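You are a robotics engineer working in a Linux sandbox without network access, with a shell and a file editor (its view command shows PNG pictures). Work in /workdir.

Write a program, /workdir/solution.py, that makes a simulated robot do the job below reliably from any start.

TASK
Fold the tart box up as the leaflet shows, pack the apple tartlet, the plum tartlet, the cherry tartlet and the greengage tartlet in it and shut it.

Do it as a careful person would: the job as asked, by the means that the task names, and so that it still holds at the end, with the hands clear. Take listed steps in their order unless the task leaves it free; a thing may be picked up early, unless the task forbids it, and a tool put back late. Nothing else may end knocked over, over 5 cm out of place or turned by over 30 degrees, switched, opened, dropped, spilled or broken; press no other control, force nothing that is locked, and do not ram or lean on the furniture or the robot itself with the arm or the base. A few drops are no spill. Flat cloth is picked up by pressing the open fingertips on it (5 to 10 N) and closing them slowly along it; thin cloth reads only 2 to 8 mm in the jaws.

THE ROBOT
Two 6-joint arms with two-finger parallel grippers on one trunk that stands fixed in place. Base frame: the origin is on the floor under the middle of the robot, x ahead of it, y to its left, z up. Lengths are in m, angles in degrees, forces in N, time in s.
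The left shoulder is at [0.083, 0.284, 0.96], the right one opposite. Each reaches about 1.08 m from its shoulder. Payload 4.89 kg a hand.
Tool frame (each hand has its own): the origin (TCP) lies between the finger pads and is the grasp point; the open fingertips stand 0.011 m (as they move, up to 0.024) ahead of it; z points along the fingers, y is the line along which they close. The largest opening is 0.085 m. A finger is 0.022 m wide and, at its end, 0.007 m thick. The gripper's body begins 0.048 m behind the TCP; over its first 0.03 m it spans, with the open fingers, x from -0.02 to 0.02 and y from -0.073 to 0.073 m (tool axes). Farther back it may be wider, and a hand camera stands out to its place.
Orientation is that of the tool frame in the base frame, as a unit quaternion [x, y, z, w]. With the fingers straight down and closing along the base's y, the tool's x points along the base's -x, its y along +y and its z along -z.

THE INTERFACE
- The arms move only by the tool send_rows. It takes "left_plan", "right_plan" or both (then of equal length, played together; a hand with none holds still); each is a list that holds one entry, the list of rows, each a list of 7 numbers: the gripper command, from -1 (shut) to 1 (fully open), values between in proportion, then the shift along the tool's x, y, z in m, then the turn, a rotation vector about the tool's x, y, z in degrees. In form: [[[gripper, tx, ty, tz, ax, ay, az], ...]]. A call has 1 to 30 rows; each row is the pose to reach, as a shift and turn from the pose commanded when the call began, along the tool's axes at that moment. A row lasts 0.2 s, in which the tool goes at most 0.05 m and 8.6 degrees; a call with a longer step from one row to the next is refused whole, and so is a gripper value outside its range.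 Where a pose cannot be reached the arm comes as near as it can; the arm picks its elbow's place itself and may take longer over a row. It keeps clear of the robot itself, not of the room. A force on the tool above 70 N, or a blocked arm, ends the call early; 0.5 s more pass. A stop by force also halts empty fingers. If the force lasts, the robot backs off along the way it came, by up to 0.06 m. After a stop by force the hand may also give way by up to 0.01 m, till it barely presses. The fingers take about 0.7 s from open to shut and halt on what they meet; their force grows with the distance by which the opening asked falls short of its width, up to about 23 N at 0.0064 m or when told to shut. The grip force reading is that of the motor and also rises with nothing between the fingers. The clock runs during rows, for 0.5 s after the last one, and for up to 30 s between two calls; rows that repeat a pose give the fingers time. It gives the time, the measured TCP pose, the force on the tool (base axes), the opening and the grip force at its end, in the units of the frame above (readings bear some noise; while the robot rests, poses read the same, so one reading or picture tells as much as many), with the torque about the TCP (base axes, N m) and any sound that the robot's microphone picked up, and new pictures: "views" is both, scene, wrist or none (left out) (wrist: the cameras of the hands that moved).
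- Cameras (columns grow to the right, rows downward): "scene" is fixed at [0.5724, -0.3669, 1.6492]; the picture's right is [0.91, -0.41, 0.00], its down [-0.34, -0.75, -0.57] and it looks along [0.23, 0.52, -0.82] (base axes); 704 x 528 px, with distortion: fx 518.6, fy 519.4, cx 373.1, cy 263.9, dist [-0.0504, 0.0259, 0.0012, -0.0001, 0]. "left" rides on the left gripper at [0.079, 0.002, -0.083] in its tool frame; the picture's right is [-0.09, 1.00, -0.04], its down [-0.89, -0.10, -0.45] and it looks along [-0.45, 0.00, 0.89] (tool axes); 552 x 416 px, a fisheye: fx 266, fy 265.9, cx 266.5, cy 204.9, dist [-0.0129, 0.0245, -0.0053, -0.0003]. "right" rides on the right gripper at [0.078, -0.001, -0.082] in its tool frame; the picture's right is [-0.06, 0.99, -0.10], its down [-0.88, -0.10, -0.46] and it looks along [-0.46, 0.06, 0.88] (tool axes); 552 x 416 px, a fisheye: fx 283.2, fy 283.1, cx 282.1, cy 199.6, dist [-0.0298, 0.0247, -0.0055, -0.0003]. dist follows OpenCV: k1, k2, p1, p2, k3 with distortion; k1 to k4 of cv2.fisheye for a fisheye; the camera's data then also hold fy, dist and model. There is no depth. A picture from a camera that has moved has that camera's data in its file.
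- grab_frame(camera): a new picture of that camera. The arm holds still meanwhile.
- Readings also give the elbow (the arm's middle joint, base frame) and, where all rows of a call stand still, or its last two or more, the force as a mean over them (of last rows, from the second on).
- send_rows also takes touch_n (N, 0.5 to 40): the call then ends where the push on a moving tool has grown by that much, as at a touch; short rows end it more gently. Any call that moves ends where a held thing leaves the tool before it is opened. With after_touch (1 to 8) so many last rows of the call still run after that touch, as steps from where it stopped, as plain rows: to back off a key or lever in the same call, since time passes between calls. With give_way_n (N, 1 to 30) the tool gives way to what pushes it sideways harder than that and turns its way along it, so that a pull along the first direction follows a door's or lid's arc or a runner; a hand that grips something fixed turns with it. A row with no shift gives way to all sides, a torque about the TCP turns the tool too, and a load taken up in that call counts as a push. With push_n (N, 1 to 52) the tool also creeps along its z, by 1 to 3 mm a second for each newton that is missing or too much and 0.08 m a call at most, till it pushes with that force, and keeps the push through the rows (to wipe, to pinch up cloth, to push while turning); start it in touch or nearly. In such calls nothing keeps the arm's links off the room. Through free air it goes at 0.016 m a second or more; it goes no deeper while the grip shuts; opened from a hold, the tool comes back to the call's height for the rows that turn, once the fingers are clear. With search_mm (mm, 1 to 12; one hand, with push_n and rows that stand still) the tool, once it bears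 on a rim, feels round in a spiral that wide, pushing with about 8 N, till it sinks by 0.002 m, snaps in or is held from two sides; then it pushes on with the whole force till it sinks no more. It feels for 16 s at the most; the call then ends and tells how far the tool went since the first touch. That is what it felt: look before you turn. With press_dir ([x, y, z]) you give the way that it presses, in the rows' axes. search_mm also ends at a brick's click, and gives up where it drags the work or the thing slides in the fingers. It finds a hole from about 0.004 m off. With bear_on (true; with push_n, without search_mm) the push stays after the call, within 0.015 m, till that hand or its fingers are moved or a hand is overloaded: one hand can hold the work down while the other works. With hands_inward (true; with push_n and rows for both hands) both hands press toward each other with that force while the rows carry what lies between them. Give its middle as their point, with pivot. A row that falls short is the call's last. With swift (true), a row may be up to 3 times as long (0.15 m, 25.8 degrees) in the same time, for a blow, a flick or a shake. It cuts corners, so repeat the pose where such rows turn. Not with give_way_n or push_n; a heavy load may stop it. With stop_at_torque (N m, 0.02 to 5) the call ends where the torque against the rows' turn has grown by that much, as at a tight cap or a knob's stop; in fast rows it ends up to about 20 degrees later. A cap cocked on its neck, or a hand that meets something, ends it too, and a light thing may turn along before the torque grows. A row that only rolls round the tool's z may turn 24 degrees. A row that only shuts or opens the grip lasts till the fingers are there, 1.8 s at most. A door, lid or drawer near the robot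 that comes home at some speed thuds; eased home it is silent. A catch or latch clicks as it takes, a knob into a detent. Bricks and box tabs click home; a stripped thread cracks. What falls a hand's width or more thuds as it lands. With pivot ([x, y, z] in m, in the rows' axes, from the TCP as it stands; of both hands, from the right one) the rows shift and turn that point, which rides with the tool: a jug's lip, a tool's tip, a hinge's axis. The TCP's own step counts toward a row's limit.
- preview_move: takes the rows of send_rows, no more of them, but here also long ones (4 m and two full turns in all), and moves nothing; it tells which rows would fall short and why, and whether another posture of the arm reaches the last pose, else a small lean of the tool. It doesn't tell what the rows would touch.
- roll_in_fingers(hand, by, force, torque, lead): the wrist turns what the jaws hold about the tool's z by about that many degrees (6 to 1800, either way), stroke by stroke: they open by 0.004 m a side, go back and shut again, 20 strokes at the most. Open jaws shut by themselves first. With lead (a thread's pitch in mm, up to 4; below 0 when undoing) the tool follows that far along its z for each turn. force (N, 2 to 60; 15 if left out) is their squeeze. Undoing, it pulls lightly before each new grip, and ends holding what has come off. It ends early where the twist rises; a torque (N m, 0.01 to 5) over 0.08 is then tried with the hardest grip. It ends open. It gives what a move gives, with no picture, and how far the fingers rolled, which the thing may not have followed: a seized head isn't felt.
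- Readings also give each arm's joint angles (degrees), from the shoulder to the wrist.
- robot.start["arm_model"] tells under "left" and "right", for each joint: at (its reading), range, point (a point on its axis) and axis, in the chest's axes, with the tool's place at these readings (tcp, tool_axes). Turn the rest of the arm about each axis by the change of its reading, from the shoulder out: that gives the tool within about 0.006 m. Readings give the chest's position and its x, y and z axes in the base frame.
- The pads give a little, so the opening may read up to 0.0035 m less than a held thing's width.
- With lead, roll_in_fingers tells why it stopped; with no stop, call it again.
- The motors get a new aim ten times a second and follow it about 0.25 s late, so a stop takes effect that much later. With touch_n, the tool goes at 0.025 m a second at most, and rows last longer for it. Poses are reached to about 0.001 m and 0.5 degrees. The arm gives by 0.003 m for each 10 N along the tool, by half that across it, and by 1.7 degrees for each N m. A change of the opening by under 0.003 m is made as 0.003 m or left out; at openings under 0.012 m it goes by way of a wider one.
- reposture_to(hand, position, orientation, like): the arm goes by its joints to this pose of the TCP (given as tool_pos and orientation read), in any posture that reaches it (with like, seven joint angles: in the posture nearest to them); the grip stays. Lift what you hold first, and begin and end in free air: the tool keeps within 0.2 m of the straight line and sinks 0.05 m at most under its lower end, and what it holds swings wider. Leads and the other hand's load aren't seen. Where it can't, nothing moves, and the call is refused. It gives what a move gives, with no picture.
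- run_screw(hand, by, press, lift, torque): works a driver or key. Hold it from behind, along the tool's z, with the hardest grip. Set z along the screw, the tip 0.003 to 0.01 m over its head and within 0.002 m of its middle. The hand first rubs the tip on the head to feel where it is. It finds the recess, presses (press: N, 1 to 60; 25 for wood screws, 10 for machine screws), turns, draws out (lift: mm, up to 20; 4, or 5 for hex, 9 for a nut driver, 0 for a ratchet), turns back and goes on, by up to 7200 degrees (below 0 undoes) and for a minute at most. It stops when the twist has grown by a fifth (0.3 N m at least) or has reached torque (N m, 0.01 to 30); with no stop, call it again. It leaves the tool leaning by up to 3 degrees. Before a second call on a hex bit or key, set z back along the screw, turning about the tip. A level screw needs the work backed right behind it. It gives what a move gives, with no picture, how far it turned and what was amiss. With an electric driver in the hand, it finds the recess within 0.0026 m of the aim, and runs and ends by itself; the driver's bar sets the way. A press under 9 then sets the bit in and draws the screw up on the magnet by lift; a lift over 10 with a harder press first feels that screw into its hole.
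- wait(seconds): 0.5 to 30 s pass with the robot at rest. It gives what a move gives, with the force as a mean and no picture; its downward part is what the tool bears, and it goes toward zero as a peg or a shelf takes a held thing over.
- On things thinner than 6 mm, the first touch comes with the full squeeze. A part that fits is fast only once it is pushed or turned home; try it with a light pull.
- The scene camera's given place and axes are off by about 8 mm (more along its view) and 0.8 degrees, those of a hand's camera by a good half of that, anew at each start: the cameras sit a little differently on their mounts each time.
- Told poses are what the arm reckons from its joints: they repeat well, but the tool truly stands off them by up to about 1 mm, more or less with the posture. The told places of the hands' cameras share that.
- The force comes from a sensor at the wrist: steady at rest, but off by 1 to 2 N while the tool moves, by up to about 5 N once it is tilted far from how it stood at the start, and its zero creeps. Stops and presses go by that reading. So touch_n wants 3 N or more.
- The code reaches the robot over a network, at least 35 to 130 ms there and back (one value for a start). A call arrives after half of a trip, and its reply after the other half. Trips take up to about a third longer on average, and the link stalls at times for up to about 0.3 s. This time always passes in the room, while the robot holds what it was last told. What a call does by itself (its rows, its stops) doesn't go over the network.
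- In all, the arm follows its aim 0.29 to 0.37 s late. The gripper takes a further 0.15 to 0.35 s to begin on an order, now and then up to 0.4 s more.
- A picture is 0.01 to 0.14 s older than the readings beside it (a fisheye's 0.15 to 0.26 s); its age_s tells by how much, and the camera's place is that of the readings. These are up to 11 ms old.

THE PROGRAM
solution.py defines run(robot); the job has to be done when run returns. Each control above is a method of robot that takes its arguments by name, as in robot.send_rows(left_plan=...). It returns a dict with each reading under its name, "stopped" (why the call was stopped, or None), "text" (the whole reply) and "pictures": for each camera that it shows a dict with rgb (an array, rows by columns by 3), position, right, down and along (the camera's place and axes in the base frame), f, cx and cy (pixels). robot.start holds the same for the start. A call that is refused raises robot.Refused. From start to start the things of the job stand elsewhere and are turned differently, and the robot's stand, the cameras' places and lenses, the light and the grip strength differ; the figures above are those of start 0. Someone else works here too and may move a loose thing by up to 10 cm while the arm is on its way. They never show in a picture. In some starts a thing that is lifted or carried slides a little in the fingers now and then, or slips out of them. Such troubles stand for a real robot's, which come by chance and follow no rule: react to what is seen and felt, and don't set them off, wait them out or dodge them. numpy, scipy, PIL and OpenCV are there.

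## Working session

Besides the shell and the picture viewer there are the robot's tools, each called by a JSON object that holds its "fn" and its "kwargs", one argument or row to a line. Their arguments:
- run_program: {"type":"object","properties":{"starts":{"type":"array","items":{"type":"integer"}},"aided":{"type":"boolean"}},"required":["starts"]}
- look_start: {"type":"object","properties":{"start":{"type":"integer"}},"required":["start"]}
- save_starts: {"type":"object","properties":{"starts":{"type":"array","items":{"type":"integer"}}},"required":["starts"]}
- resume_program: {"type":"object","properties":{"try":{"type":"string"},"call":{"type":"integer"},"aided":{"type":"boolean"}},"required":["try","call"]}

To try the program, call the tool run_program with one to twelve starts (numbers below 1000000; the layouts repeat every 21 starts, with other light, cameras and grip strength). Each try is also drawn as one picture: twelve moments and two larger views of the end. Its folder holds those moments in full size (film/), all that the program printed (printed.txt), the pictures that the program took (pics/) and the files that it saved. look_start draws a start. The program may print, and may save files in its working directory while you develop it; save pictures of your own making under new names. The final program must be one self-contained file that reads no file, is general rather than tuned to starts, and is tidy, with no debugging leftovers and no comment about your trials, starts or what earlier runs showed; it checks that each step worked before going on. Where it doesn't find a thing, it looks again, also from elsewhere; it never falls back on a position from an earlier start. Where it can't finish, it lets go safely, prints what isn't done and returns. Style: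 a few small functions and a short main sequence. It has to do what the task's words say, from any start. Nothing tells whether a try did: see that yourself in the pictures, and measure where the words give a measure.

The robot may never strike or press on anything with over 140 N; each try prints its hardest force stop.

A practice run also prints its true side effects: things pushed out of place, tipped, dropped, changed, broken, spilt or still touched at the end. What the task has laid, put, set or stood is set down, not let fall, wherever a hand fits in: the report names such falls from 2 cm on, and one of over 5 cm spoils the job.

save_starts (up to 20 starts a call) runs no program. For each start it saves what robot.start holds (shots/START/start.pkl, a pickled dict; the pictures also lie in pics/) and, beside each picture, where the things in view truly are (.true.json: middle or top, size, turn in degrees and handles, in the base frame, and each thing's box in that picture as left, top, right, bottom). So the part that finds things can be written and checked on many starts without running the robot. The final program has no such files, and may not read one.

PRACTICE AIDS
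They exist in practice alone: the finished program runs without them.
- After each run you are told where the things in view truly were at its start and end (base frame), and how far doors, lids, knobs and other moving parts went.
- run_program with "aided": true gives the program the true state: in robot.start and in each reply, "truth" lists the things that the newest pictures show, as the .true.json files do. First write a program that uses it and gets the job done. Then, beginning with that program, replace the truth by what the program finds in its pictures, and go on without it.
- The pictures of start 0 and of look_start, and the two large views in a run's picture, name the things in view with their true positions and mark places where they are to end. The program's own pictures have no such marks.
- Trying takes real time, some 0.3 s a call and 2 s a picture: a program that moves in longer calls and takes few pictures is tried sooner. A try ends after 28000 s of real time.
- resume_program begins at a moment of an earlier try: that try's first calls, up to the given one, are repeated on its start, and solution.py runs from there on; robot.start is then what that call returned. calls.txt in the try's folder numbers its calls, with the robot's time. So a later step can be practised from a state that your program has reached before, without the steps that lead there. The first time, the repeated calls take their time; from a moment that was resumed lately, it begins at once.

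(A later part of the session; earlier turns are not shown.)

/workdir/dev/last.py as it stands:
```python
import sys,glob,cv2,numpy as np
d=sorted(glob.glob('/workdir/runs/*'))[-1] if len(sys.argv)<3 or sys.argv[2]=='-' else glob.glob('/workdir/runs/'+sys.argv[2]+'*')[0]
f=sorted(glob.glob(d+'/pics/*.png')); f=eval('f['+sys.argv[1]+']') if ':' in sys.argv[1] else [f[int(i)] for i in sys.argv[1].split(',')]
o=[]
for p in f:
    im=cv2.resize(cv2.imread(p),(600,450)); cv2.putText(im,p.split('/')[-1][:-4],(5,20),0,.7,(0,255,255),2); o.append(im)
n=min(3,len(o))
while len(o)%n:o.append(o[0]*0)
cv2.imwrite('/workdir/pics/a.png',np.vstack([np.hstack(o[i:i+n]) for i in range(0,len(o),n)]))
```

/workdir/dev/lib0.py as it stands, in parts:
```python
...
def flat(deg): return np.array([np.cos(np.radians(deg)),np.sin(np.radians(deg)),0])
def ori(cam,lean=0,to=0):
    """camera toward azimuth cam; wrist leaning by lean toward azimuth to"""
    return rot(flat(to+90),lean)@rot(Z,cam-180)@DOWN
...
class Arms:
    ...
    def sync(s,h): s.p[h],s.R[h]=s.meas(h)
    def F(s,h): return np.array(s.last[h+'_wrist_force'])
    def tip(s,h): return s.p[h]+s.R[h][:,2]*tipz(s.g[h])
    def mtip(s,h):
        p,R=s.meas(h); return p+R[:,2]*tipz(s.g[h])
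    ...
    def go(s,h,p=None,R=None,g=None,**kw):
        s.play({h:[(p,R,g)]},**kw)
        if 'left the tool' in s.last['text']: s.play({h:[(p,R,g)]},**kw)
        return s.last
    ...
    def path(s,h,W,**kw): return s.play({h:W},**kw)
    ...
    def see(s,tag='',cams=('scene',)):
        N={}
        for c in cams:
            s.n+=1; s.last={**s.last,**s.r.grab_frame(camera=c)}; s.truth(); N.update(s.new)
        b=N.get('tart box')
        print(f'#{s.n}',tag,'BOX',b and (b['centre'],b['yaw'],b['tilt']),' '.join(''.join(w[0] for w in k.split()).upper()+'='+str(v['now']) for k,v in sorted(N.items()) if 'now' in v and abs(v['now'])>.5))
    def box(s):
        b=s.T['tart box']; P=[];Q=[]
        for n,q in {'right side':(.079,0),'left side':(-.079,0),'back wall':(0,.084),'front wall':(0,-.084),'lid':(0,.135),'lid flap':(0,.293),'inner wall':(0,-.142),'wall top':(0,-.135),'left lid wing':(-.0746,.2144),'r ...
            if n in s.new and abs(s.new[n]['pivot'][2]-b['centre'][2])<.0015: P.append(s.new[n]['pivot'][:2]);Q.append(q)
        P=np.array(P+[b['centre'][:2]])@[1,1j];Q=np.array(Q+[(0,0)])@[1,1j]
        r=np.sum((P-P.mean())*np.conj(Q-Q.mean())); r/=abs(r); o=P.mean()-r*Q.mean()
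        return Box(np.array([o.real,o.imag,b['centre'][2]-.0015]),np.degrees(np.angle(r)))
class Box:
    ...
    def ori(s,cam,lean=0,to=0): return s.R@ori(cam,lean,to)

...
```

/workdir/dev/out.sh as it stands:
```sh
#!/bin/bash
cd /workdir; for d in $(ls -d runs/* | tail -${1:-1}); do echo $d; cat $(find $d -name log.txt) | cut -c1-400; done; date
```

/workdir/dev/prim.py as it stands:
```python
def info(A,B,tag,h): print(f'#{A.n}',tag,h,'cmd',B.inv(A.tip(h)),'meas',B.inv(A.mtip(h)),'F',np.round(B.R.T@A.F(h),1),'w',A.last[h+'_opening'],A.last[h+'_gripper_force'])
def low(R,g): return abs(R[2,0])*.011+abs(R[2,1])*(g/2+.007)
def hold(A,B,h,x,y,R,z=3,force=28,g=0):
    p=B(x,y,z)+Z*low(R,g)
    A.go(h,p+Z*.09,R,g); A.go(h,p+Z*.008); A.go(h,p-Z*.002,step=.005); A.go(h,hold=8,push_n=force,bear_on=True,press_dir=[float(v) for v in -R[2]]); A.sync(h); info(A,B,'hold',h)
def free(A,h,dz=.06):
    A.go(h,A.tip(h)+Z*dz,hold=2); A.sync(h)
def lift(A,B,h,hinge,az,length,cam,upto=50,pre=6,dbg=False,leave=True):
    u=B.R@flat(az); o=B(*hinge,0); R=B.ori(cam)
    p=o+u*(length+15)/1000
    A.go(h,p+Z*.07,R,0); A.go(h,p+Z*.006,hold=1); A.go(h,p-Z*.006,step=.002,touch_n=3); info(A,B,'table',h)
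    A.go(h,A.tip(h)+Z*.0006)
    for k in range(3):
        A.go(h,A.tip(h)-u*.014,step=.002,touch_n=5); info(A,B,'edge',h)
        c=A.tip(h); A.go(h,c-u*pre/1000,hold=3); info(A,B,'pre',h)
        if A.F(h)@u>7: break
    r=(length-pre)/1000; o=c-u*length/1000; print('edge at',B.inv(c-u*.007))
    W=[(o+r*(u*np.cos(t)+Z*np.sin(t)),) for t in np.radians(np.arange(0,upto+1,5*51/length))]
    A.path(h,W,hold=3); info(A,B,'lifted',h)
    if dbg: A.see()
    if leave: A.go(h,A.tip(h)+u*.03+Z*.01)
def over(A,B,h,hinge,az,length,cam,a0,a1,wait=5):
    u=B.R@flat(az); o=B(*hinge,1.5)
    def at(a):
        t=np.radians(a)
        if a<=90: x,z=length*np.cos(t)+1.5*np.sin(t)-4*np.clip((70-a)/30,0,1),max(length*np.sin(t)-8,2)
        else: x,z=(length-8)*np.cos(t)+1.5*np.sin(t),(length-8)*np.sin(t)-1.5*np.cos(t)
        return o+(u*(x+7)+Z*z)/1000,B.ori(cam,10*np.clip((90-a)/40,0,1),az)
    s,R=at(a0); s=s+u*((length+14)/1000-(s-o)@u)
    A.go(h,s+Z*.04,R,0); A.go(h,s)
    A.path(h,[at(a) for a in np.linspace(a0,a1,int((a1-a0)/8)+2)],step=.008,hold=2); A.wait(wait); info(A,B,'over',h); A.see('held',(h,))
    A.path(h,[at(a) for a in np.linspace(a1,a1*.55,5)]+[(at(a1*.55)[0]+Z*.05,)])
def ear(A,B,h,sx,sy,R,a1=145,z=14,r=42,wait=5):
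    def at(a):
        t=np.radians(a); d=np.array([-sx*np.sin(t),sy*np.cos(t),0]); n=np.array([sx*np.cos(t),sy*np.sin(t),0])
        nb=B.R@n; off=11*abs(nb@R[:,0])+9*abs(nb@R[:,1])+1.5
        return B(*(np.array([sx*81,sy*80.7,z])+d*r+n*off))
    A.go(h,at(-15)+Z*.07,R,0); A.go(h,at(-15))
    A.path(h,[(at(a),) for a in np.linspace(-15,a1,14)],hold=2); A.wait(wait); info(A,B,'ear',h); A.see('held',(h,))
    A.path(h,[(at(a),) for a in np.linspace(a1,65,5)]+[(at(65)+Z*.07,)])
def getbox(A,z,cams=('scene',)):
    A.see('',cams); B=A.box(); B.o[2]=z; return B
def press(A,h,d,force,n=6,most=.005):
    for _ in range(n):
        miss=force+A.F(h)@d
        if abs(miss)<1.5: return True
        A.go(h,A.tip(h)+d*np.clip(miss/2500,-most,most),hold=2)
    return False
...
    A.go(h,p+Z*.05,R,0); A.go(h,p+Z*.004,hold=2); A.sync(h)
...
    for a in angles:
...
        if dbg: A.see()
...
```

{"fn": "resume_program", "kwargs": {
  "try": "015_start20",
  "call": 75,
  "aided": true
}}

```text
start 20: the program ran to its end; ended at 191 s after 41 calls; force stops 0; side effects: tart box is still touched; picture: runs/016_start20/film.png
truly, at the start (base frame, m): tart box middle [0.731, 0.065, 0.738], turned -4.0 degrees; apple tartlet middle [0.937, -0.122, 0.759], turned -64.0 degrees; tart box inside top [0.731, 0.067, 0.74], turned -4.0 degrees; plum tartlet middle [0.986, -0.196, 0.759], turned -150.0 degrees; cherry tartlet middle [0.833, -0.217, 0.759], turned 175.0 degrees; greengage tartlet middle [0.887, -0.286, 0.759], turned -118.0 degrees; tart box left back ear middle [0.634, 0.181, 0.738], turned to 0.0 degrees (shut 90.0, open 0.0); tart box left side middle [0.627, 0.072, 0.738], turned to -0.0 degrees (shut 90.0, open 0.0); tart box left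 lid wing middle [0.651, 0.289, 0.738], turned to 0.0 degrees (shut 90.0, open 0.0); tart box left front ear middle [0.619, -0.038, 0.738], turned to -0.0 degrees (shut 90.0, open 0.0); tart box back wall middle [0.738, 0.175, 0.738], turned to -0.0 degrees (shut 90.0, open 0.0); tart box lid middle [0.745, 0.279, 0.738], turned to 0.0 degrees (shut 90.0, open 0.0); tart box front wall middle [0.724, -0.044, 0.738], turned to -0.0 degrees (shut 90.0, open 0.0); pastry board middle [0.908, -0.204, 0.743], turned 130.0 degrees; tart box inner wall middle [0.72, -0.102, 0.738], turned to 0.0 degrees (shut 90.0, open 0.0); tart box wall top middle [0.722, -0.073, 0.738], turned to -0.0 degrees (shut 90.0, open 0.0)
truly, at the end (base frame, m): tart box middle [0.736, 0.066, 0.738], turned -4.0 degrees; apple tartlet middle [0.937, -0.122, 0.759], turned -64.0 degrees; tart box inside top [0.737, 0.068, 0.74], turned -4.0 degrees; plum tartlet middle [0.986, -0.196, 0.759], turned -150.0 degrees; cherry tartlet middle [0.833, -0.217, 0.759], turned 175.0 degrees; greengage tartlet middle [0.887, -0.286, 0.759], turned -118.0 degrees; tart box back wall middle [0.743, 0.176, 0.738], turned to 0.0 degrees (shut 90.0, open 0.0); tart box right back ear middle [0.798, 0.147, 0.769], turned to 83.1 degrees (shut 90.0, open 0.0); tart box left front ear middle [0.626, -0.037, 0.746], turned to 0.0 degrees (shut 90.0, open 0.0); tart box left side middle [0.633, 0.073, 0.746], turned to 16.1 degrees (shut 90.0, open 0.0); tart box right side middle [0.821, 0.061, 0.764], turned to 78.2 degrees (shut 90.0, open 0.0); tart box left back ear middle [0.64, 0.182, 0.746], turned to 0.0 degrees (shut 90.0, open 0.0); tart box right front ear middle [0.787, -0.022, 0.769], turned to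 82.6 degrees (shut 90.0, open 0.0); tart box front wall middle [0.73, -0.043, 0.739], turned to 0.1 degrees (shut 90.0, open 0.0); tart box lid middle [0.75, 0.28, 0.738], turned to -0.0 degrees (shut 90.0, open 0.0); tart box wall top middle [0.728, -0.072, 0.739], turned to 2.6 degrees (shut 90.0, open 0.0)
truly, parts that move: tart box left back ear turns from 90 (shut) to 0 (open) degrees: 0 at the start, 0 to 0 on the way, 0 at the end; tart box left side turns from 90 (shut) to 0 (open) degrees: -0 at the start, -0 to 41 on the way, 16.1 at the end; tart box left lid wing turns from 90 (shut) to 0 (open) degrees: 0 at the start, 0 to 0 on the way, 0 at the end; tart box left front ear turns from 90 (shut) to 0 (open) degrees: -0 at the start, -0 to -0 on the way, 0 at the end; tart box back wall turns from 90 (shut) to 0 (open) degrees: -0 at the start, -0 to -0 on the way, 0 at the end; tart box lid turns from 90 (shut) to 0 (open) degrees: 0 at the start, 0 to 0 on the way, -0 at the end; tart box front wall turns from 90 (shut) to 0 (open) degrees: -0 at the start, -0 to 7.2 on the way, 0.1 at the end; tart box inner wall turns from 90 (shut) to 0 (open) degrees: 0 at the start, -1.6 to 12.3 on the way, -1.6 at the end
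```

```bash
cd /workdir; bash dev/out.sh 1; tail -14 runs/015_start20/calls.txt
```

```text
runs/016_start20
#1  BOX ([0.734, 0.065, 0.738], -4.0, 0) {'right back ear': 83.2, 'right front ear': 82.6, 'right side': 78.2}
#6 table right cmd [   0.4 -201.7   -0. ] meas [   0.3 -202.4    0.8] F [0.4 2.3 3.3] w 0.0 51.8
#10 edge right cmd [   0.4 -189.2   -0. ] meas [   0.3 -195.2    0.7] F [ -1.6 -12.7   3.6] w 0.0 51.8
#11 a2 right cmd [   0.3 -189.1    4.2] meas [   0.9 -194.9    3.4] F [ -0.9 -12.8   0.8] w 0.0 51.1
#12  BOX ([0.734, 0.066, 0.738], -4.0, 0) {'inner wall': 1.5, 'right back ear': 83.1, 'right front ear': 82.6, 'right side': 78.2, 'wall top': 1.5}
#13 a5 right cmd [   0.3 -188.8    9.5] meas [   0.8 -194.4    9.8] F [  1.8 -11.2   1.4] w 0.0 51.5
#14  BOX ([0.734, 0.066, 0.738], -4.0, 0) {'inner wall': 5.1, 'right back ear': 83.1, 'right front ear': 82.6, 'right side': 78.2, 'wall top': 5.1}
#15 a10 right cmd [   0.3 -187.7   18.2] meas [   0.9 -192.3   18.3] F [ 0.9 -9.2  2. ] w 0.0 51.8
#16  BOX ([0.734, 0.066, 0.738], -4.0, 0) {'front wall': 1.3, 'inner wall': 8.4, 'right back ear': 83.1, 'right front ear': 82.6, 'right side': 78.2, 'wall top': 8.6}
#17 a20 right cmd [   0.3 -183.1   35.1] meas [   0.9 -186.7   35.6] F [-0.2 -7.5  2.7] w 0.0 51.1
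#18  BOX ([0.734, 0.066, 0.738], -4.0, 0) {'front wall': 7.2, 'inner wall': 12.3, 'right back ear': 83.1, 'right front ear': 82.6, 'right side': 78.2, 'wall top': 12.9}
#19 a40 right cmd [   0.3 -165.7   65.3] meas [   0.1 -166.2   65.2] F [0.2 0.4 0.3] w 0.0 50.8
#20  BOX ([0.734, 0.066, 0.738], -4.0, 0) {'inner wall': -1.6, 'right back ear': 83.1, 'right front ear': 82.6, 'right side': 78.2, 'wall top': 2.5}
#22 rel BOX ([0.734, 0.066, 0.738], -4.0, 0) {'inner wall': -1.6, 'right back ear': 83.1, 'right front ear': 82.6, 'right side': 78.2, 'wall top': 2.5}
#27 table right cmd [-141.2  -55.3   -0.1] meas [-141.2  -55.2    0.8] F [1.7 0.7 3.2] w 0.0 51.8
#31 edge right cmd [-127.6  -55.3   -0.1] meas [-133.2  -55.8    0.6] F [-15.7  -3.5   5.3] w 0.0 51.7
#32 a5 right cmd [-127.5  -55.8    4.6] meas [-132.3  -56.2    3.1] F [-11.9  -1.6   0.1] w 0.0 51.7
#33  BOX ([0.736, 0.066, 0.738], -4.0, 0) {'left side': 2.7, 'right back ear': 83.1, 'right front ear': 82.6, 'right side': 78.2, 'wall top': 2.6}
#34 a10 right cmd [-126.9  -55.8    8.5] meas [-131.6  -56.5    6.7] F [-11.6  -1.5  -0.6] w 0.0 51.2
#35  BOX ([0.736, 0.066, 0.738], -4.0, 0) {'left side': 6.7, 'right back ear': 83.1, 'right front ear': 82.6, 'right side': 78.2, 'wall top': 2.6}
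#36 a20 right cmd [-124.9  -55.8   16.2] meas [-129.9  -56.5   13.3] F [-11.6  -2.4  -1.3] w 0.0 51.5
#37  BOX ([0.736, 0.066, 0.738], -4.0, 0) {'left side': 14.4, 'right back ear': 83.1, 'right front ear': 82.6, 'right side': 78.2, 'wall top': 2.6}
#38 a45 right cmd [-114.3  -55.8   32.8] meas [-118.6  -56.8   33.6] F [-12.4  -2.6   5.6] w 0.0 51.3
#39  BOX ([0.736, 0.066, 0.738], -4.0, 0) {'left side': 41.0, 'right back ear': 83.1, 'right front ear': 82.6, 'right side': 78.2, 'wall top': 2.6}
#41 rel BOX ([0.736, 0.066, 0.738], -4.0, 0) {'left side': 16.1, 'right back ear': 83.1, 'right front ear': 82.6, 'right side': 78.2, 'wall top': 2.6}
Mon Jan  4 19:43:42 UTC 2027
73 143.0 s grab_frame
74 145.1 s send_rows
75 145.1 s grab_frame
76 148.2 s send_rows
77 149.5 s send_rows
78 151.0 s send_rows
79 151.8 s send_rows
80 153.8 s send_rows
81 155.3 s send_rows
82 160.6 s send_rows
83 160.6 s grab_frame
84 161.5 s send_rows
85 161.5 s grab_frame
86 161.6 s grab_frame
```

```bash
cd /workdir; python3 - <<'E'
s=open('dev/prim.py').read()
a=s.index('def lift2(')
s=s[:a]+'''def lift2(A,B,h,hinge,az,length,cam,N=14,sink=7,lean=6,angles=(3,6,10,15,25,45),dbg=True,leave=True):
    u=B.R@flat(az); o=B(*hinge,0); R=B.ori(cam,-lean,az)
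    p=o+u*(length+7+3)/1000
    A.go(h,p+Z*.05,R,0); A.go(h,p+Z*.004,hold=2); A.sync(h)
    A.go(h,p-Z*sink/1000,hold=2); info(A,B,'table',h)
    c=p-Z*sink/1000-u*(.003+N/2000)
    A.go(h,c-u*.003,hold=2); info(A,B,'edge',h)
    o=o+u*.007; r=(c-o)@u; a0=0
    for a in angles:
        A.path(h,[(o+r*(u*np.cos(t)+Z*np.sin(t)),B.ori(cam,min(np.degrees(t)-lean,8),az)) for t in np.radians(np.linspace(a0,a,int((a-a0)*length/250)+2))],hold=2); a0=a; info(A,B,f'a{a}',h)
        if dbg: A.see()
        if np.linalg.norm(A.F(h))<1.2: break
    if leave: A.go(h,A.tip(h)+u*.04+Z*.01)
'''
open('dev/prim.py','w').write(s)
s=open('dev/lib0.py').read()
s=s.replace("{k:v['now'] for k,v in sorted(N.items()) if 'now' in v and abs(v['now'])>.5})","' '.join(''.join(w[0] for w in k.split()).upper()+'='+str(v['now']) for k,v in sorted(N.items()) if 'now' in v and abs(v['now'])>.5))")
open('dev/lib0.py','w').write(s)
E
cat > dev/e10.py <<'E'
def run(robot):
    A=Arms(robot); z=.7365; B=getbox(A,z)
    lift2(A,B,Rr,(-79,-55),180,51,270,N=8,angles=(10,20,45,70)); B=getbox(A,z)
    lift2(A,B,Rr,(0,-84),-90,106.5,180,N=9,angles=(10,20,35,50,65)); A.see('rel')
E
cat dev/lib0.py dev/prim.py dev/e10.py > solution.py
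```

```text
(no output)
```

{"fn": "resume_program", "kwargs": {
  "try": "015_start20",
  "call": 75,
  "aided": true
}}

```text
start 20: the program ran to its end; ended at 171 s after 23 calls; force stops 0; side effects: tart box is still touched; picture: runs/017_start20/film.png
truly, at the start (base frame, m): tart box middle [0.731, 0.065, 0.738], turned -4.0 degrees; apple tartlet middle [0.937, -0.122, 0.759], turned -64.0 degrees; tart box inside top [0.731, 0.067, 0.74], turned -4.0 degrees; plum tartlet middle [0.986, -0.196, 0.759], turned -150.0 degrees; cherry tartlet middle [0.833, -0.217, 0.759], turned 175.0 degrees; greengage tartlet middle [0.887, -0.286, 0.759], turned -118.0 degrees; tart box left back ear middle [0.634, 0.181, 0.738], turned to 0.0 degrees (shut 90.0, open 0.0); tart box left side middle [0.627, 0.072, 0.738], turned to -0.0 degrees (shut 90.0, open 0.0); tart box left lid wing middle [0.651, 0.289, 0.738], turned to 0.0 degrees (shut 90.0, open 0.0); tart box left front ear middle [0.619, -0.038, 0.738], turned to -0.0 degrees (shut 90.0, open 0.0); tart box back wall middle [0.738, 0.175, 0.738], turned to -0.0 degrees (shut 90.0, open 0.0); tart box lid middle [0.745, 0.279, 0.738], turned to 0.0 degrees (shut 90.0, open 0.0); tart box front wall middle [0.724, -0.044, 0.738], turned to -0.0 degrees (shut 90.0, open 0.0); pastry board middle [0.908, -0.204, 0.743], turned 130.0 degrees; tart box inner wall middle [0.72, -0.102, 0.738], turned to 0.0 degrees (shut 90.0, open 0.0); tart box wall top middle [0.722, -0.073, 0.738], turned to -0.0 degrees (shut 90.0, open 0.0)
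truly, at the end (base frame, m): tart box middle [0.734, 0.066, 0.738], turned -4.0 degrees; apple tartlet middle [0.937, -0.122, 0.759], turned -64.0 degrees; tart box inside top [0.734, 0.067, 0.74], turned -4.0 degrees; plum tartlet middle [0.986, -0.196, 0.759], turned -150.0 degrees; cherry tartlet middle [0.833, -0.217, 0.759], turned 175.0 degrees; greengage tartlet middle [0.887, -0.286, 0.759], turned -118.0 degrees; tart box back wall middle [0.742, 0.175, 0.739], turned to 0.0 degrees (shut 90.0, open 0.0); tart box right back ear middle [0.797, 0.146, 0.769], turned to 83.1 degrees (shut 90.0, open 0.0); tart box right side middle [0.818, 0.06, 0.764], turned to 78.2 degrees (shut 90.0, open 0.0); tart box inner wall middle [0.723, -0.101, 0.739], turned to -0.5 degrees (shut 90.0, open 0.0); tart box left side middle [0.63, 0.073, 0.739], turned to 0.1 degrees (shut 90.0, open 0.0); tart box wall top middle [0.725, -0.073, 0.739], turned to -0.4 degrees (shut 90.0, open 0.0); tart box left back ear middle [0.638, 0.182, 0.739], turned to 0.0 degrees (shut 90.0, open 0.0); tart box front wall middle [0.727, -0.044, 0.739], turned to 0.5 degrees (shut 90.0, open 0.0); tart box right front ear middle [0.784, -0.023, 0.769], turned to 82.6 degrees (shut 90.0, open 0.0); tart box lid middle [0.749, 0.279, 0.739], turned to -0.0 degrees (shut 90.0, open 0.0)
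truly, parts that move: tart box left back ear turns from 90 (shut) to 0 (open) degrees: 0 at the start, 0 to 0 on the way, 0 at the end; tart box left side turns from 90 (shut) to 0 (open) degrees: -0 at the start, -0 to 6.8 on the way, 0.1 at the end; tart box left lid wing turns from 90 (shut) to 0 (open) degrees: 0 at the start, 0 to 0 on the way, 0 at the end; tart box left front ear turns from 90 (shut) to 0 (open) degrees: -0 at the start, -0 to -0 on the way, 0 at the end; tart box back wall turns from 90 (shut) to 0 (open) degrees: -0 at the start, -0 to -0 on the way, 0 at the end; tart box lid turns from 90 (shut) to 0 (open) degrees: 0 at the start, 0 to 0 on the way, -0 at the end; tart box front wall turns from 90 (shut) to 0 (open) degrees: -0 at the start, -0 to 11.4 on the way, 0.5 at the end; tart box inner wall turns from 90 (shut) to 0 (open) degrees: 0 at the start, -0.5 to 8.1 on the way, -0.5 at the end
```

```bash
cd /workdir; bash dev/out.sh 1
```

```text
runs/017_start20
#1  BOX ([0.734, 0.065, 0.738], -4.0, 0) RBE=83.2 RFE=82.6 RS=78.2
#4 table right cmd [-140.  -55.   -7.] meas [-139.7  -55.2    1. ] F [-5.7 -3.4 20.1] w 0.0 51.7
#5 edge right cmd [-130.  -55.   -7.] meas [-135.1  -54.5    1.1] F [-19.3  -2.2  23.6] w 0.0 51.8
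#6 a10 right cmd [-132.3  -55.     8.2] meas [-134.3  -55.1    6.1] F [-5.3  1.  -1.6] w 0.0 51.5
#7  BOX ([0.734, 0.065, 0.738], -4.0, 0) LS=6.8 RBE=83.1 RFE=82.6 RS=78.2
#8 a20 right cmd [-130.2  -55.    16.1] meas [-129.4  -54.9   15.7] F [-0.7 -0.1 -0.3] w 0.0 51.7
#9  BOX ([0.734, 0.065, 0.738], -4.0, 0) RBE=83.1 RFE=82.6 RS=78.2
#11  BOX ([0.734, 0.065, 0.738], -4.0, 0) RBE=83.1 RFE=82.6 RS=78.2
#14 table right cmd [  -0.  -200.5   -7. ] meas [  -0.2 -200.6    0.8] F [-4.3 -1.4 15.4] w 0.0 51.3
#15 edge right cmd [  -0. -190.   -7.] meas [   0.9 -196.2    1.1] F [ -5.7 -15.1  17.5] w 0.0 51.0
#16 a10 right cmd [   0.  -191.5   17.7] meas [   0.7 -194.    18.3] F [-0.6 -6.3  0.7] w 0.0 51.3
#17  BOX ([0.734, 0.066, 0.738], -4.0, 0) FW=5.7 IW=4.0 RBE=83.1 RFE=82.6 RS=78.2 WT=4.4
#18 a20 right cmd [  -0.  -186.8   34.9] meas [   1.  -188.7   35.5] F [ 1.9 -3.8  0.4] w 0.0 51.8
#19  BOX ([0.734, 0.066, 0.738], -4.0, 0) FW=11.4 IW=8.1 RBE=83.1 RFE=82.6 RS=78.2 WT=9.0
#20 a35 right cmd [  -0.  -174.6   58.5] meas [   0.3 -174.8   59.3] F [0.9 0.6 0. ] w 0.0 51.8
#21  BOX ([0.734, 0.066, 0.738], -4.0, 0) RBE=83.1 RFE=82.6 RS=78.2
#23 rel BOX ([0.734, 0.066, 0.738], -4.0, 0) RBE=83.1 RFE=82.6 RS=78.2
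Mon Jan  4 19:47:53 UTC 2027
```

```bash
cd /workdir; python3 - <<'E'
s=open('dev/prim.py').read()
a=s.index('def lift2(')
s=s[:a]
a=s.index('def lift('); b=s.index('def over(')
s=s[:a]+'''def lift(A,B,h,hinge,az,length,cam,upto=55,N=17,roll=12,dbg=False):
    u=B.R@flat(az); o=B(*hinge,0); R=B.ori(cam)
    p=o+u*(length+7+4)/1000
    A.go(h,p+Z*.07,R,0); A.go(h,p+Z*.004,hold=2); A.sync(h); A.go(h,p-Z*.001,hold=2)
    press(A,h,-Z,4); A.go(h,A.tip(h)-u*.010,step=.004,hold=2)
    press(A,h,-u,N+2); info(A,B,'edge',h)
    c=A.tip(h)-u*.007; o=A.mtip(h)-u*(length+7)/1000; r=(c-o)@u; W=[]
    for a in np.arange(0,upto+1,5):
        t=np.radians(a); l=min(roll,a*.5)
        W.append((o+r*(u*np.cos(t)+Z*np.sin(t))+.007*(u*np.cos(np.radians(l))-Z*np.sin(np.radians(l))),B.ori(cam,l,az)))
    A.path(h,W,hold=5); info(A,B,'lifted',h)
    if dbg: A.see()
    if np.linalg.norm(A.F(h))<3: raise RuntimeError('lift failed')
    A.go(h,A.tip(h)+u*.03+Z*.01)
'''+s[b:]
s=s.replace("info(A,B,'over',h); A.see('held',(h,))","info(A,B,'over',h)").replace("info(A,B,'ear',h); A.see('held',(h,))","info(A,B,'ear',h)").replace('force=28','force=38')
s+='''
def jaw(B,y,z,w,lean=0,x=0,cam=180):
    """inner (+y) finger's pad corner at y,z"""
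    t=np.radians(lean); return B(x,y-w/2*np.cos(t),z-w/2*np.sin(t)),B.ori(cam,lean,-90),w/1000
def front_up(A,B,h):
    R=B.ori(180)
    A.go(h,B(0,-162,70),R,.07); A.go(h,B(0,-162,6))
    A.path(h,[(B(0,-150,6),),(B(0,-135,16),),(B(0,-122,22),)],step=.004); info(A,B,'pushed',h)
    A.go(h,B(0,-142,22),g=0,step=.004,hold=3); info(A,B,'pinched',h); A.see()
    W=[]
    for a in np.arange(0,96,5):
        t=np.radians(a); s=np.radians((a+90)/2); W.append((B(0,-84-51*np.cos(t)-7*np.cos(s),22+51*np.sin(t)+7*np.sin(s)-2),))
    A.path(h,W,hold=10); info(A,B,'raised',h); A.see()
    A.go(h,g=.06,hold=2); A.go(h,B(0,-110,125)); A.see('rel')
def roll(A,B,h):
    A.go(h,*jaw(B,-140,125,50,20)); A.go(h,*jaw(B,-140,80,50,20))
    A.path(h,[jaw(B,y,z,50,20) for y,z in((-86,85),(-60,80),(-42,65))],step=.01,hold=2); info(A,B,'fwd',h); A.see('',('scene',h))
    A.path(h,[jaw(B,-42,45,50,15),jaw(B,-42,25,50,5),jaw(B,-42,10,50,0)],step=.006,hold=2); info(A,B,'down',h); A.see('',('scene',h))
    for w in(40,30,20,12,0):
        A.go(h,*jaw(B,-86+max(w,5.5),8,w),hold=3); info(A,B,'close',h)
    A.see('',('scene',h))
    A.go(h,g=.03,hold=3); A.go(h,B(0,-82,90)); A.see('rel',('scene',h))
'''
open('dev/prim.py','w').write(s)
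E
cat > dev/e10.py <<'E'
def run(robot):
    A=Arms(robot); B=A.box(); z=B.o[2]=.737
    A.go(L,B(0,150,150))
    hold(A,B,Rr,0,-45,B.ori(180,30,-90))
    for sx in(1,-1):
        az=0 if sx>0 else 180
        lift(A,B,L,(79*sx,35),az,51,90)
        over(A,B,L,(79*sx,35),az,51,90,15,140); A.see('rel')
    for sx in(1,-1):
        ear(A,B,L,sx,1,B.ori(90,5,90))
    A.go(L,B(0,150,150)); free(A,Rr,.1); A.go(Rr,B(0,-150,100))
    B=getbox(A,z)
    hold(A,B,L,0,42,B.ori(90,22,90))
    for sx in(1,-1):
        ear(A,B,Rr,sx,-1,B.ori(270,12,-90))
    B=getbox(A,z)
    lift(A,B,Rr,(0,-142),-90,48.5,180,upto=70,N=10,dbg=True); A.see('rel')
    front_up(A,B,Rr)
    roll(A,B,Rr)
E
cat dev/lib0.py dev/prim.py dev/e10.py > solution.py
```

```text
(no output)
```

{"fn": "run_program", "kwargs": {
  "starts": [20],
  "aided": true
}}

```text
start 20: the program ran to its end; ended at 198 s after 102 calls; force stops 0; side effects: tart box is still touched; picture: runs/018_start20/film.png
truly, at the start (base frame, m): tart box middle [0.731, 0.065, 0.738], turned -4.0 degrees; apple tartlet middle [0.937, -0.122, 0.759], turned -64.0 degrees; tart box inside top [0.731, 0.067, 0.74], turned -4.0 degrees; plum tartlet middle [0.986, -0.196, 0.759], turned -150.0 degrees; cherry tartlet middle [0.833, -0.217, 0.759], turned 175.0 degrees; greengage tartlet middle [0.887, -0.286, 0.759], turned -118.0 degrees; tart box left back ear middle [0.634, 0.181, 0.738], turned to 0.0 degrees (shut 90.0, open 0.0); tart box left side middle [0.627, 0.072, 0.738], turned to -0.0 degrees (shut 90.0, open 0.0); tart box left lid wing middle [0.651, 0.289, 0.738], turned to 0.0 degrees (shut 90.0, open 0.0); tart box left front ear middle [0.619, -0.038, 0.738], turned to -0.0 degrees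 (shut 90.0, open 0.0); tart box back wall middle [0.738, 0.175, 0.738], turned to -0.0 degrees (shut 90.0, open 0.0); tart box lid middle [0.745, 0.279, 0.738], turned to 0.0 degrees (shut 90.0, open 0.0); tart box front wall middle [0.724, -0.044, 0.738], turned to -0.0 degrees (shut 90.0, open 0.0); pastry board middle [0.908, -0.204, 0.743], turned 130.0 degrees; tart box inner wall middle [0.72, -0.102, 0.738], turned to 0.0 degrees (shut 90.0, open 0.0); tart box wall top middle [0.722, -0.073, 0.738], turned to -0.0 degrees (shut 90.0, open 0.0)
truly, at the end (base frame, m): tart box middle [0.736, 0.065, 0.738], turned -5.0 degrees; apple tartlet middle [0.937, -0.122, 0.759], turned -64.0 degrees; tart box inside top [0.736, 0.067, 0.74], turned -5.0 degrees; plum tartlet middle [0.986, -0.196, 0.759], turned -150.0 degrees; cherry tartlet middle [0.833, -0.217, 0.759], turned 175.0 degrees; greengage tartlet middle [0.887, -0.286, 0.759], turned -118.0 degrees; tart box inner wall middle [0.727, -0.041, 0.805], turned to 69.7 degrees (shut 90.0, open 0.0); tart box back wall middle [0.746, 0.175, 0.738], turned to 0.1 degrees (shut 90.0, open 0.0); tart box left back ear middle [0.688, 0.153, 0.769], turned to 84.4 degrees (shut 90.0, open 0.0); tart box right back ear middle [0.8, 0.145, 0.769], turned to 81.4 degrees (shut 90.0, open 0.0); tart box wall top middle [0.726, -0.053, 0.781], turned to 2.5 degrees (shut 90.0, open 0.0); tart box front wall middle [0.728, -0.035, 0.758], turned to 50.4 degrees (shut 90.0, open 0.0); tart box left front ear middle [0.674, -0.014, 0.769], turned to 82.5 degrees (shut 90.0, open 0.0); tart box left side middle [0.653, 0.073, 0.764], turned to 78.7 degrees (shut 90.0, open 0.0); tart box right side middle [0.82, 0.058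, 0.764], turned to 79.1 degrees (shut 90.0, open 0.0); tart box right front ear middle [0.784, -0.024, 0.769], turned to 81.9 degrees (shut 90.0, open 0.0)
truly, parts that move: tart box left back ear turns from 90 (shut) to 0 (open) degrees: 0 at the start, -0.6 to 144.6 on the way, 84.4 at the end; tart box left side turns from 90 (shut) to 0 (open) degrees: -0 at the start, -0 to 134.5 on the way, 78.7 at the end; tart box left lid wing turns from 90 (shut) to 0 (open) degrees: 0 at the start, 0 to 0 on the way, 0 at the end; tart box left front ear turns from 90 (shut) to 0 (open) degrees: -0 at the start, -0.6 to 141.5 on the way, 82.5 at the end; tart box back wall turns from 90 (shut) to 0 (open) degrees: -0 at the start, -0 to 0.1 on the way, 0.1 at the end; tart box lid turns from 90 (shut) to 0 (open) degrees: 0 at the start, 0 to 0 on the way, -0 at the end; tart box front wall turns from 90 (shut) to 0 (open) degrees: -0 at the start, -0.1 to 93.1 on the way, 50.4 at the end; tart box inner wall turns from 90 (shut) to 0 (open) degrees: 0 at the start, -1.5 to 119.9 on the way, 69.7 at the end
```

```bash
cd /workdir; bash dev/out.sh 1; python3 dev/last.py "-9:"
```

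```text
runs/018_start20
#5 hold right cmd [  0.1 -44.9   3.4] meas [  0.1 -44.9   3.4] F [-9.3 -2.6 38.9] w 0.0 51.6
#12 edge left cmd [127.   35.   -2.6] meas [133.7  35.3   0. ] F [19.6 -0.2  0.2] w 0.0 55.4
#13 lifted left cmd [108.   35.3  34.9] meas [112.1  35.6  40. ] F [10.6 -0.5  7.6] w 0.0 55.1
   > ['left hand out of reach, approached as far as the arm can: row 1 (row 1: joint 3 at its end (1 is at the shoulder); short by 0.01 m and 0.0 degrees)']
   > ['left hand out of reach, approached as far as the arm can: row 1 (row 1: joint 3 at its end (1 is at the shoulder); short by 0.01 m and 1.0 degrees)']
   > ['left hand out of reach, approached as far as the arm can: row 1 (row 1: joint 3 at its end (1 is at the shoulder); short by 0.01 m and 0.0 degrees)']
#18 over left cmd [54.  35.  30.3] meas [54.5 35.4 31.9] F [2.5 1.2 2.8] w 0.0 55.1
#20 rel BOX ([0.731, 0.065, 0.738], -4.0, 0) RBE=-1.4 RFE=-1.4 RS=78.7
#27 edge left cmd [-128.6   35.    -2.3] meas [-133.8   34.8   -0.1] F [-19.1   2.4   9.7] w 0.0 54.6
#28 lifted left cmd [-108.9   34.8   35.9] meas [-112.1   35.4   38.6] F [-13.4   4.3  10. ] w 0.0 55.0
#33 over left cmd [-54.   35.   30.3] meas [-53.5  34.4  31.9] F [-1.2 -0.1  3.4] w 0.0 55.5
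#35 rel BOX ([0.733, 0.065, 0.738], -4.0, 0) LBE=-0.6 LFE=-0.6 LS=78.3 RBE=-1.4 RFE=-1.4 RS=78.6
#39 ear left cmd [44.5 55.  14. ] meas [44.7 54.7 14.7] F [-0.5  0.9 -0.5] w 0.0 55.0
#44 ear left cmd [-44.5  55.   14. ] meas [-43.7  53.9  14. ] F [ 0.8  0.8 -0.1] w 0.0 55.4
#49  BOX ([0.734, 0.065, 0.739], -4.0, 0) LBE=84.5 LFE=-0.6 LS=75.2 RBE=81.5 RFE=-1.3
#53 hold left cmd [ 0.3 41.7  6.1] meas [ 0.3 41.7  6.1] F [-10.8  -0.1  37.6] w 0.0 60.7
#57 ear right cmd [ 44.6 -54.9  14. ] meas [ 45.2 -55.8  13.9] F [0.2 0.3 0.3] w 0.0 51.4
#62 ear right cmd [-44.6 -54.9  14. ] meas [-44.5 -55.5  13.4] F [ 1.2 -0.5  0.8] w 0.0 51.2
#64  BOX ([0.735, 0.065, 0.738], -5.0, 0) LBE=84.5 LFE=82.5 LS=77.5 RBE=81.5 RFE=81.9 RS=77.0
#68 edge right cmd [  -0.  -191.5   -1. ] meas [  -0.3 -196.     0.2] F [ -1.9 -10.6   5.2] w 0.0 51.1
#69 lifted right cmd [  -0.3 -162.4   40.2] meas [  -0.2 -164.7   45.4] F [-2.  -7.3 10.9] w 0.0 51.1
#70  BOX ([0.736, 0.065, 0.738], -5.0, 0) IW=59.7 LBE=84.5 LFE=82.5 LS=77.5 RBE=81.5 RFE=81.9 RS=77.0 WT=8.4
#72 rel BOX ([0.736, 0.065, 0.738], -5.0, 0) IW=28.0 LBE=84.5 LFE=82.5 LS=77.5 RBE=81.5 RFE=81.9 RS=77.0 WT=1.2
#75 pushed right cmd [   0. -122.   22.] meas [   0.4 -123.1   22.2] F [ 0.4 -3.2  2.3] w 0.0708 2.3
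#76 pinched right cmd [   0. -142.   22.] meas [  -0.1 -141.5   22.1] F [2.2 2.3 1.1] w 0.0028 64.9
#77  BOX ([0.736, 0.065, 0.738], -5.0, 0) FW=4.1 IW=76.5 LBE=84.5 LFE=82.5 LS=77.5 RBE=81.4 RFE=81.9 RS=77.0 WT=8.8
#78 raised right cmd [ -0.  -79.2  77.8] meas [  0.4 -80.8  75. ] F [ 2.7 -3.3 -7.1] w 0.0028 65.2
#79  BOX ([0.736, 0.066, 0.739], -5.0, 0) FW=93.1 IW=-1.5 LBE=84.5 LFE=102.6 LS=76.3 RBE=81.4 RFE=102.0 RS=75.8 WT=-1.2
#82 rel BOX ([0.736, 0.066, 0.738], -5.0, 0) FW=48.4 IW=23.0 LBE=84.5 LFE=82.5 LS=76.3 RBE=81.4 RFE=81.9 RS=75.8 WT=1.9
#85 fwd right cmd [ -0.  -65.5  56.4] meas [  0.2 -64.9  58.6] F [ 1.5 -0.6  5.9] w 0.0516 1.8
#87  BOX ([0.736, 0.066, 0.738], -5.0, 0) FW=89.2 IW=68.9 LBE=84.5 LFE=89.4 LS=76.8 RBE=81.4 RFE=91.8 RS=76.1 WT=7.0
#88 down right cmd [  0. -67.  10.] meas [  1.5 -67.   18.9] F [-2.2 -3.  17.1] w 0.0532 7.0
#90  BOX ([0.736, 0.066, 0.738], -5.0, 0) FW=90.8 IW=85.0 LBE=84.5 LFE=91.6 LS=78.2 RBE=81.4 RFE=94.0 RS=78.3 WT=7.2
#91 close right cmd [  0. -66.   8.] meas [  1.4 -70.5  17. ] F [ -3.4 -15.3  20.1] w 0.046 35.2
#92 close right cmd [  0. -71.   8.] meas [  1.3 -73.8  16.4] F [-2.9 -9.5 19.5] w 0.0404 39.5
#93 close right cmd [ -0. -76.   8.] meas [  1.4 -74.6  16.3] F [ 1.8  4.3 16.7] w 0.0384 41.9
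#94 close right cmd [  0. -80.   8.] meas [  1.4 -75.2  16.3] F [ 3.2 12.5 15.4] w 0.038 38.0
#95 close right cmd [  0.  -80.5   8. ] meas [  1.2 -76.8  16.9] F [ 2.   8.9 17.7] w 0.0368 42.9
#97  BOX ([0.736, 0.065, 0.738], -5.0, 0) FW=88.7 IW=118.0 LBE=84.5 LFE=89.3 LS=82.8 RBE=81.4 RFE=89.3 RS=82.8 WT=-4.0
   > ['stopped in row 2 (right hand): the held thing left the tool; the commanded pose is now the measured one']
#102 rel BOX ([0.736, 0.065, 0.738], -5.0, 0) FW=50.4 IW=69.7 LBE=84.4 LFE=82.5 LS=78.7 RBE=81.4 RFE=81.9 RS=79.1 WT=2.5
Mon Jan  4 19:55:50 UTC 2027
```

View /workdir/pics/a.png

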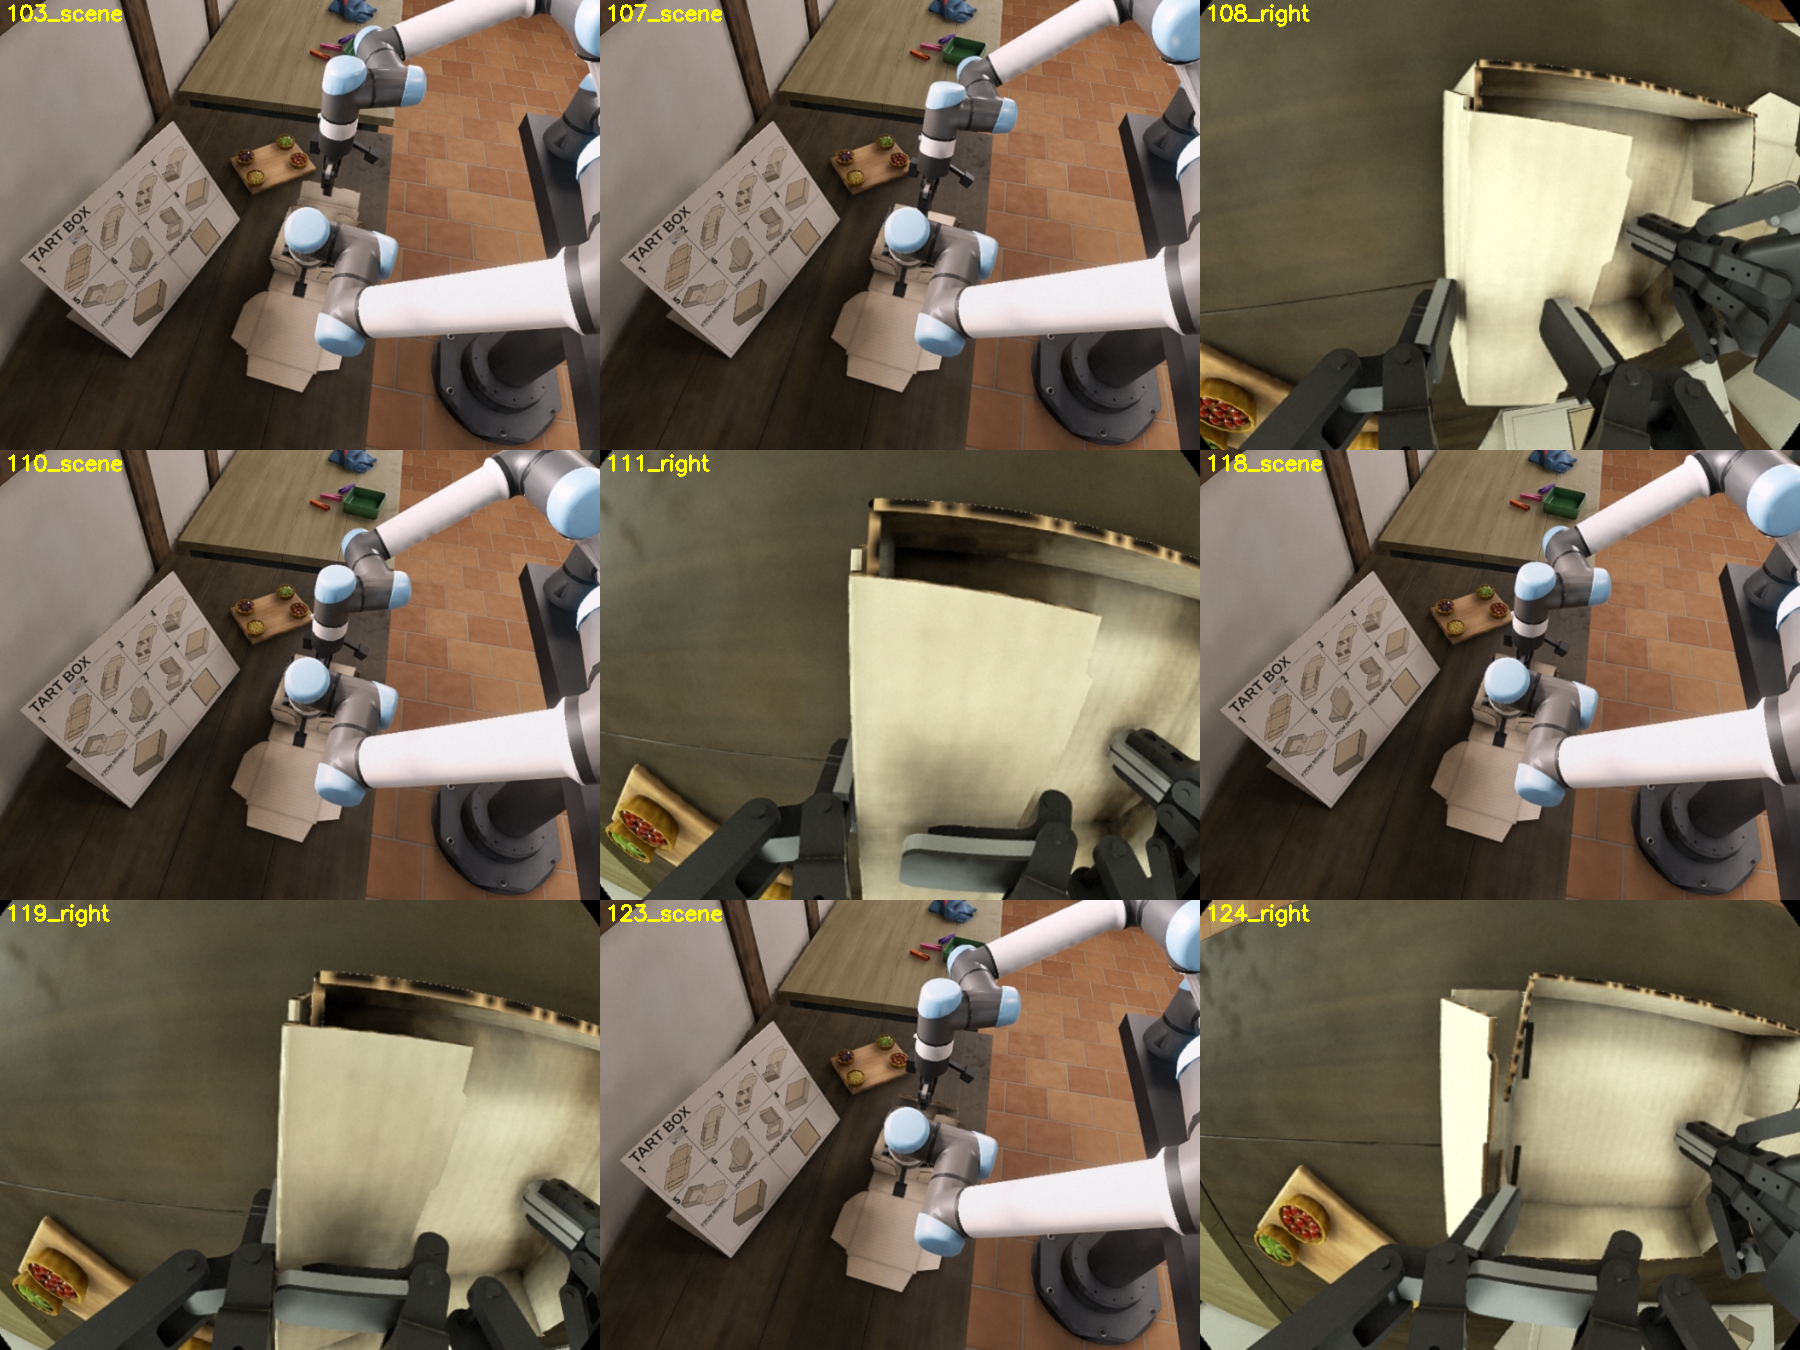

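```bash
cd /workdir; cat > dev/e10.py <<'E'
def run(robot):
    A=Arms(robot); z=.737; B=getbox(A,z); h=Rr
    R=B.ori(180)
    A.go(h,B(0,-205,40),B.ori(180,10,-90),0); A.go(h,B(0,-205,4))
    A.path(h,[(B(0,-188,6),),(B(0,-175,20),),(B(0,-150,34),R),(B(0,-130,32),),(B(0,-118,24),)],step=.008,hold=2); info(A,B,'o',h); A.see('',(h,))
    for y,zz in((-114,16),(-112,11),(-112,8),(-112,5),(-122,5),(-132,5),(-132,0)):
        A.go(h,B(0,y,zz),hold=8); info(A,B,'o',h); A.see('',(h,))
    A.path(h,[(B(0,-120,25),),(B(0,-150,45),),(B(0,-160,70),)]); A.see('rel',(h,))
E
cat dev/lib0.py dev/prim.py dev/e10.py > solution.py
```

```text
(no output)
```

{"fn": "resume_program", "kwargs": {
  "try": "018_start20",
  "call": 72,
  "aided": true
}}

```text
start 20: the program ran to its end; ended at 179 s after 21 calls; force stops 0; side effects: tart box is still touched; picture: runs/019_start20/film.png
truly, at the start (base frame, m): tart box middle [0.731, 0.065, 0.738], turned -4.0 degrees; apple tartlet middle [0.937, -0.122, 0.759], turned -64.0 degrees; tart box inside top [0.731, 0.067, 0.74], turned -4.0 degrees; plum tartlet middle [0.986, -0.196, 0.759], turned -150.0 degrees; cherry tartlet middle [0.833, -0.217, 0.759], turned 175.0 degrees; greengage tartlet middle [0.887, -0.286, 0.759], turned -118.0 degrees; tart box left back ear middle [0.634, 0.181, 0.738], turned to 0.0 degrees (shut 90.0, open 0.0); tart box left side middle [0.627, 0.072, 0.738], turned to -0.0 degrees (shut 90.0, open 0.0); tart box left lid wing middle [0.651, 0.289, 0.738], turned to 0.0 degrees (shut 90.0, open 0.0); tart box left front ear middle [0.619, -0.038, 0.738], turned to -0.0 degrees (shut 90.0, open 0.0); tart box back wall middle [0.738, 0.175, 0.738], turned to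 -0.0 degrees (shut 90.0, open 0.0); tart box lid middle [0.745, 0.279, 0.738], turned to 0.0 degrees (shut 90.0, open 0.0); tart box front wall middle [0.724, -0.044, 0.738], turned to -0.0 degrees (shut 90.0, open 0.0); pastry board middle [0.908, -0.204, 0.743], turned 130.0 degrees; tart box inner wall middle [0.72, -0.102, 0.738], turned to 0.0 degrees (shut 90.0, open 0.0); tart box wall top middle [0.722, -0.073, 0.738], turned to -0.0 degrees (shut 90.0, open 0.0)
truly, at the end (base frame, m): tart box middle [0.736, 0.065, 0.738], turned -5.0 degrees; apple tartlet middle [0.937, -0.122, 0.759], turned -64.0 degrees; tart box inside top [0.736, 0.067, 0.74], turned -5.0 degrees; plum tartlet middle [0.986, -0.196, 0.759], turned -150.0 degrees; cherry tartlet middle [0.833, -0.217, 0.759], turned 175.0 degrees; greengage tartlet middle [0.887, -0.286, 0.759], turned -118.0 degrees; tart box back wall middle [0.745, 0.175, 0.738], turned to 0.0 degrees (shut 90.0, open 0.0); tart box left back ear middle [0.686, 0.153, 0.77], turned to 84.5 degrees (shut 90.0, open 0.0); tart box right back ear middle [0.8, 0.145, 0.77], turned to 81.4 degrees (shut 90.0, open 0.0); tart box inner wall middle [0.724, -0.071, 0.764], turned to 92.7 degrees (shut 90.0, open 0.0); tart box wall top middle [0.724, -0.073, 0.739], turned to 8.9 degrees (shut 90.0, open 0.0); tart box left side middle [0.652, 0.072, 0.764], turned to 77.4 degrees (shut 90.0, open 0.0); tart box right side middle [0.82, 0.058, 0.764], turned to 77.0 degrees (shut 90.0, open 0.0); tart box front wall middle [0.727, -0.044, 0.738], turned to -0.0 degrees (shut 90.0, open 0.0); tart box right front ear middle [0.785, -0.024, 0.77], turned to 81.9 degrees (shut 90.0, open 0.0); tart box left front ear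 middle [0.673, -0.014, 0.77], turned to 82.5 degrees (shut 90.0, open 0.0)
truly, parts that move: tart box left back ear turns from 90 (shut) to 0 (open) degrees: 0 at the start, -0.6 to 144.6 on the way, 84.5 at the end; tart box left side turns from 90 (shut) to 0 (open) degrees: -0 at the start, -0 to 134.5 on the way, 77.4 at the end; tart box left lid wing turns from 90 (shut) to 0 (open) degrees: 0 at the start, 0 to 0 on the way, 0 at the end; tart box left front ear turns from 90 (shut) to 0 (open) degrees: -0 at the start, -0.6 to 141.5 on the way, 82.5 at the end; tart box back wall turns from 90 (shut) to 0 (open) degrees: -0 at the start, -0 to -0 on the way, 0 at the end; tart box lid turns from 90 (shut) to 0 (open) degrees: 0 at the start, 0 to 0 on the way, -0 at the end; tart box front wall turns from 90 (shut) to 0 (open) degrees: -0 at the start, -0.1 to 3.1 on the way, -0 at the end; tart box inner wall turns from 90 (shut) to 0 (open) degrees: 0 at the start, 0 to 154.8 on the way, 92.7 at the end
```

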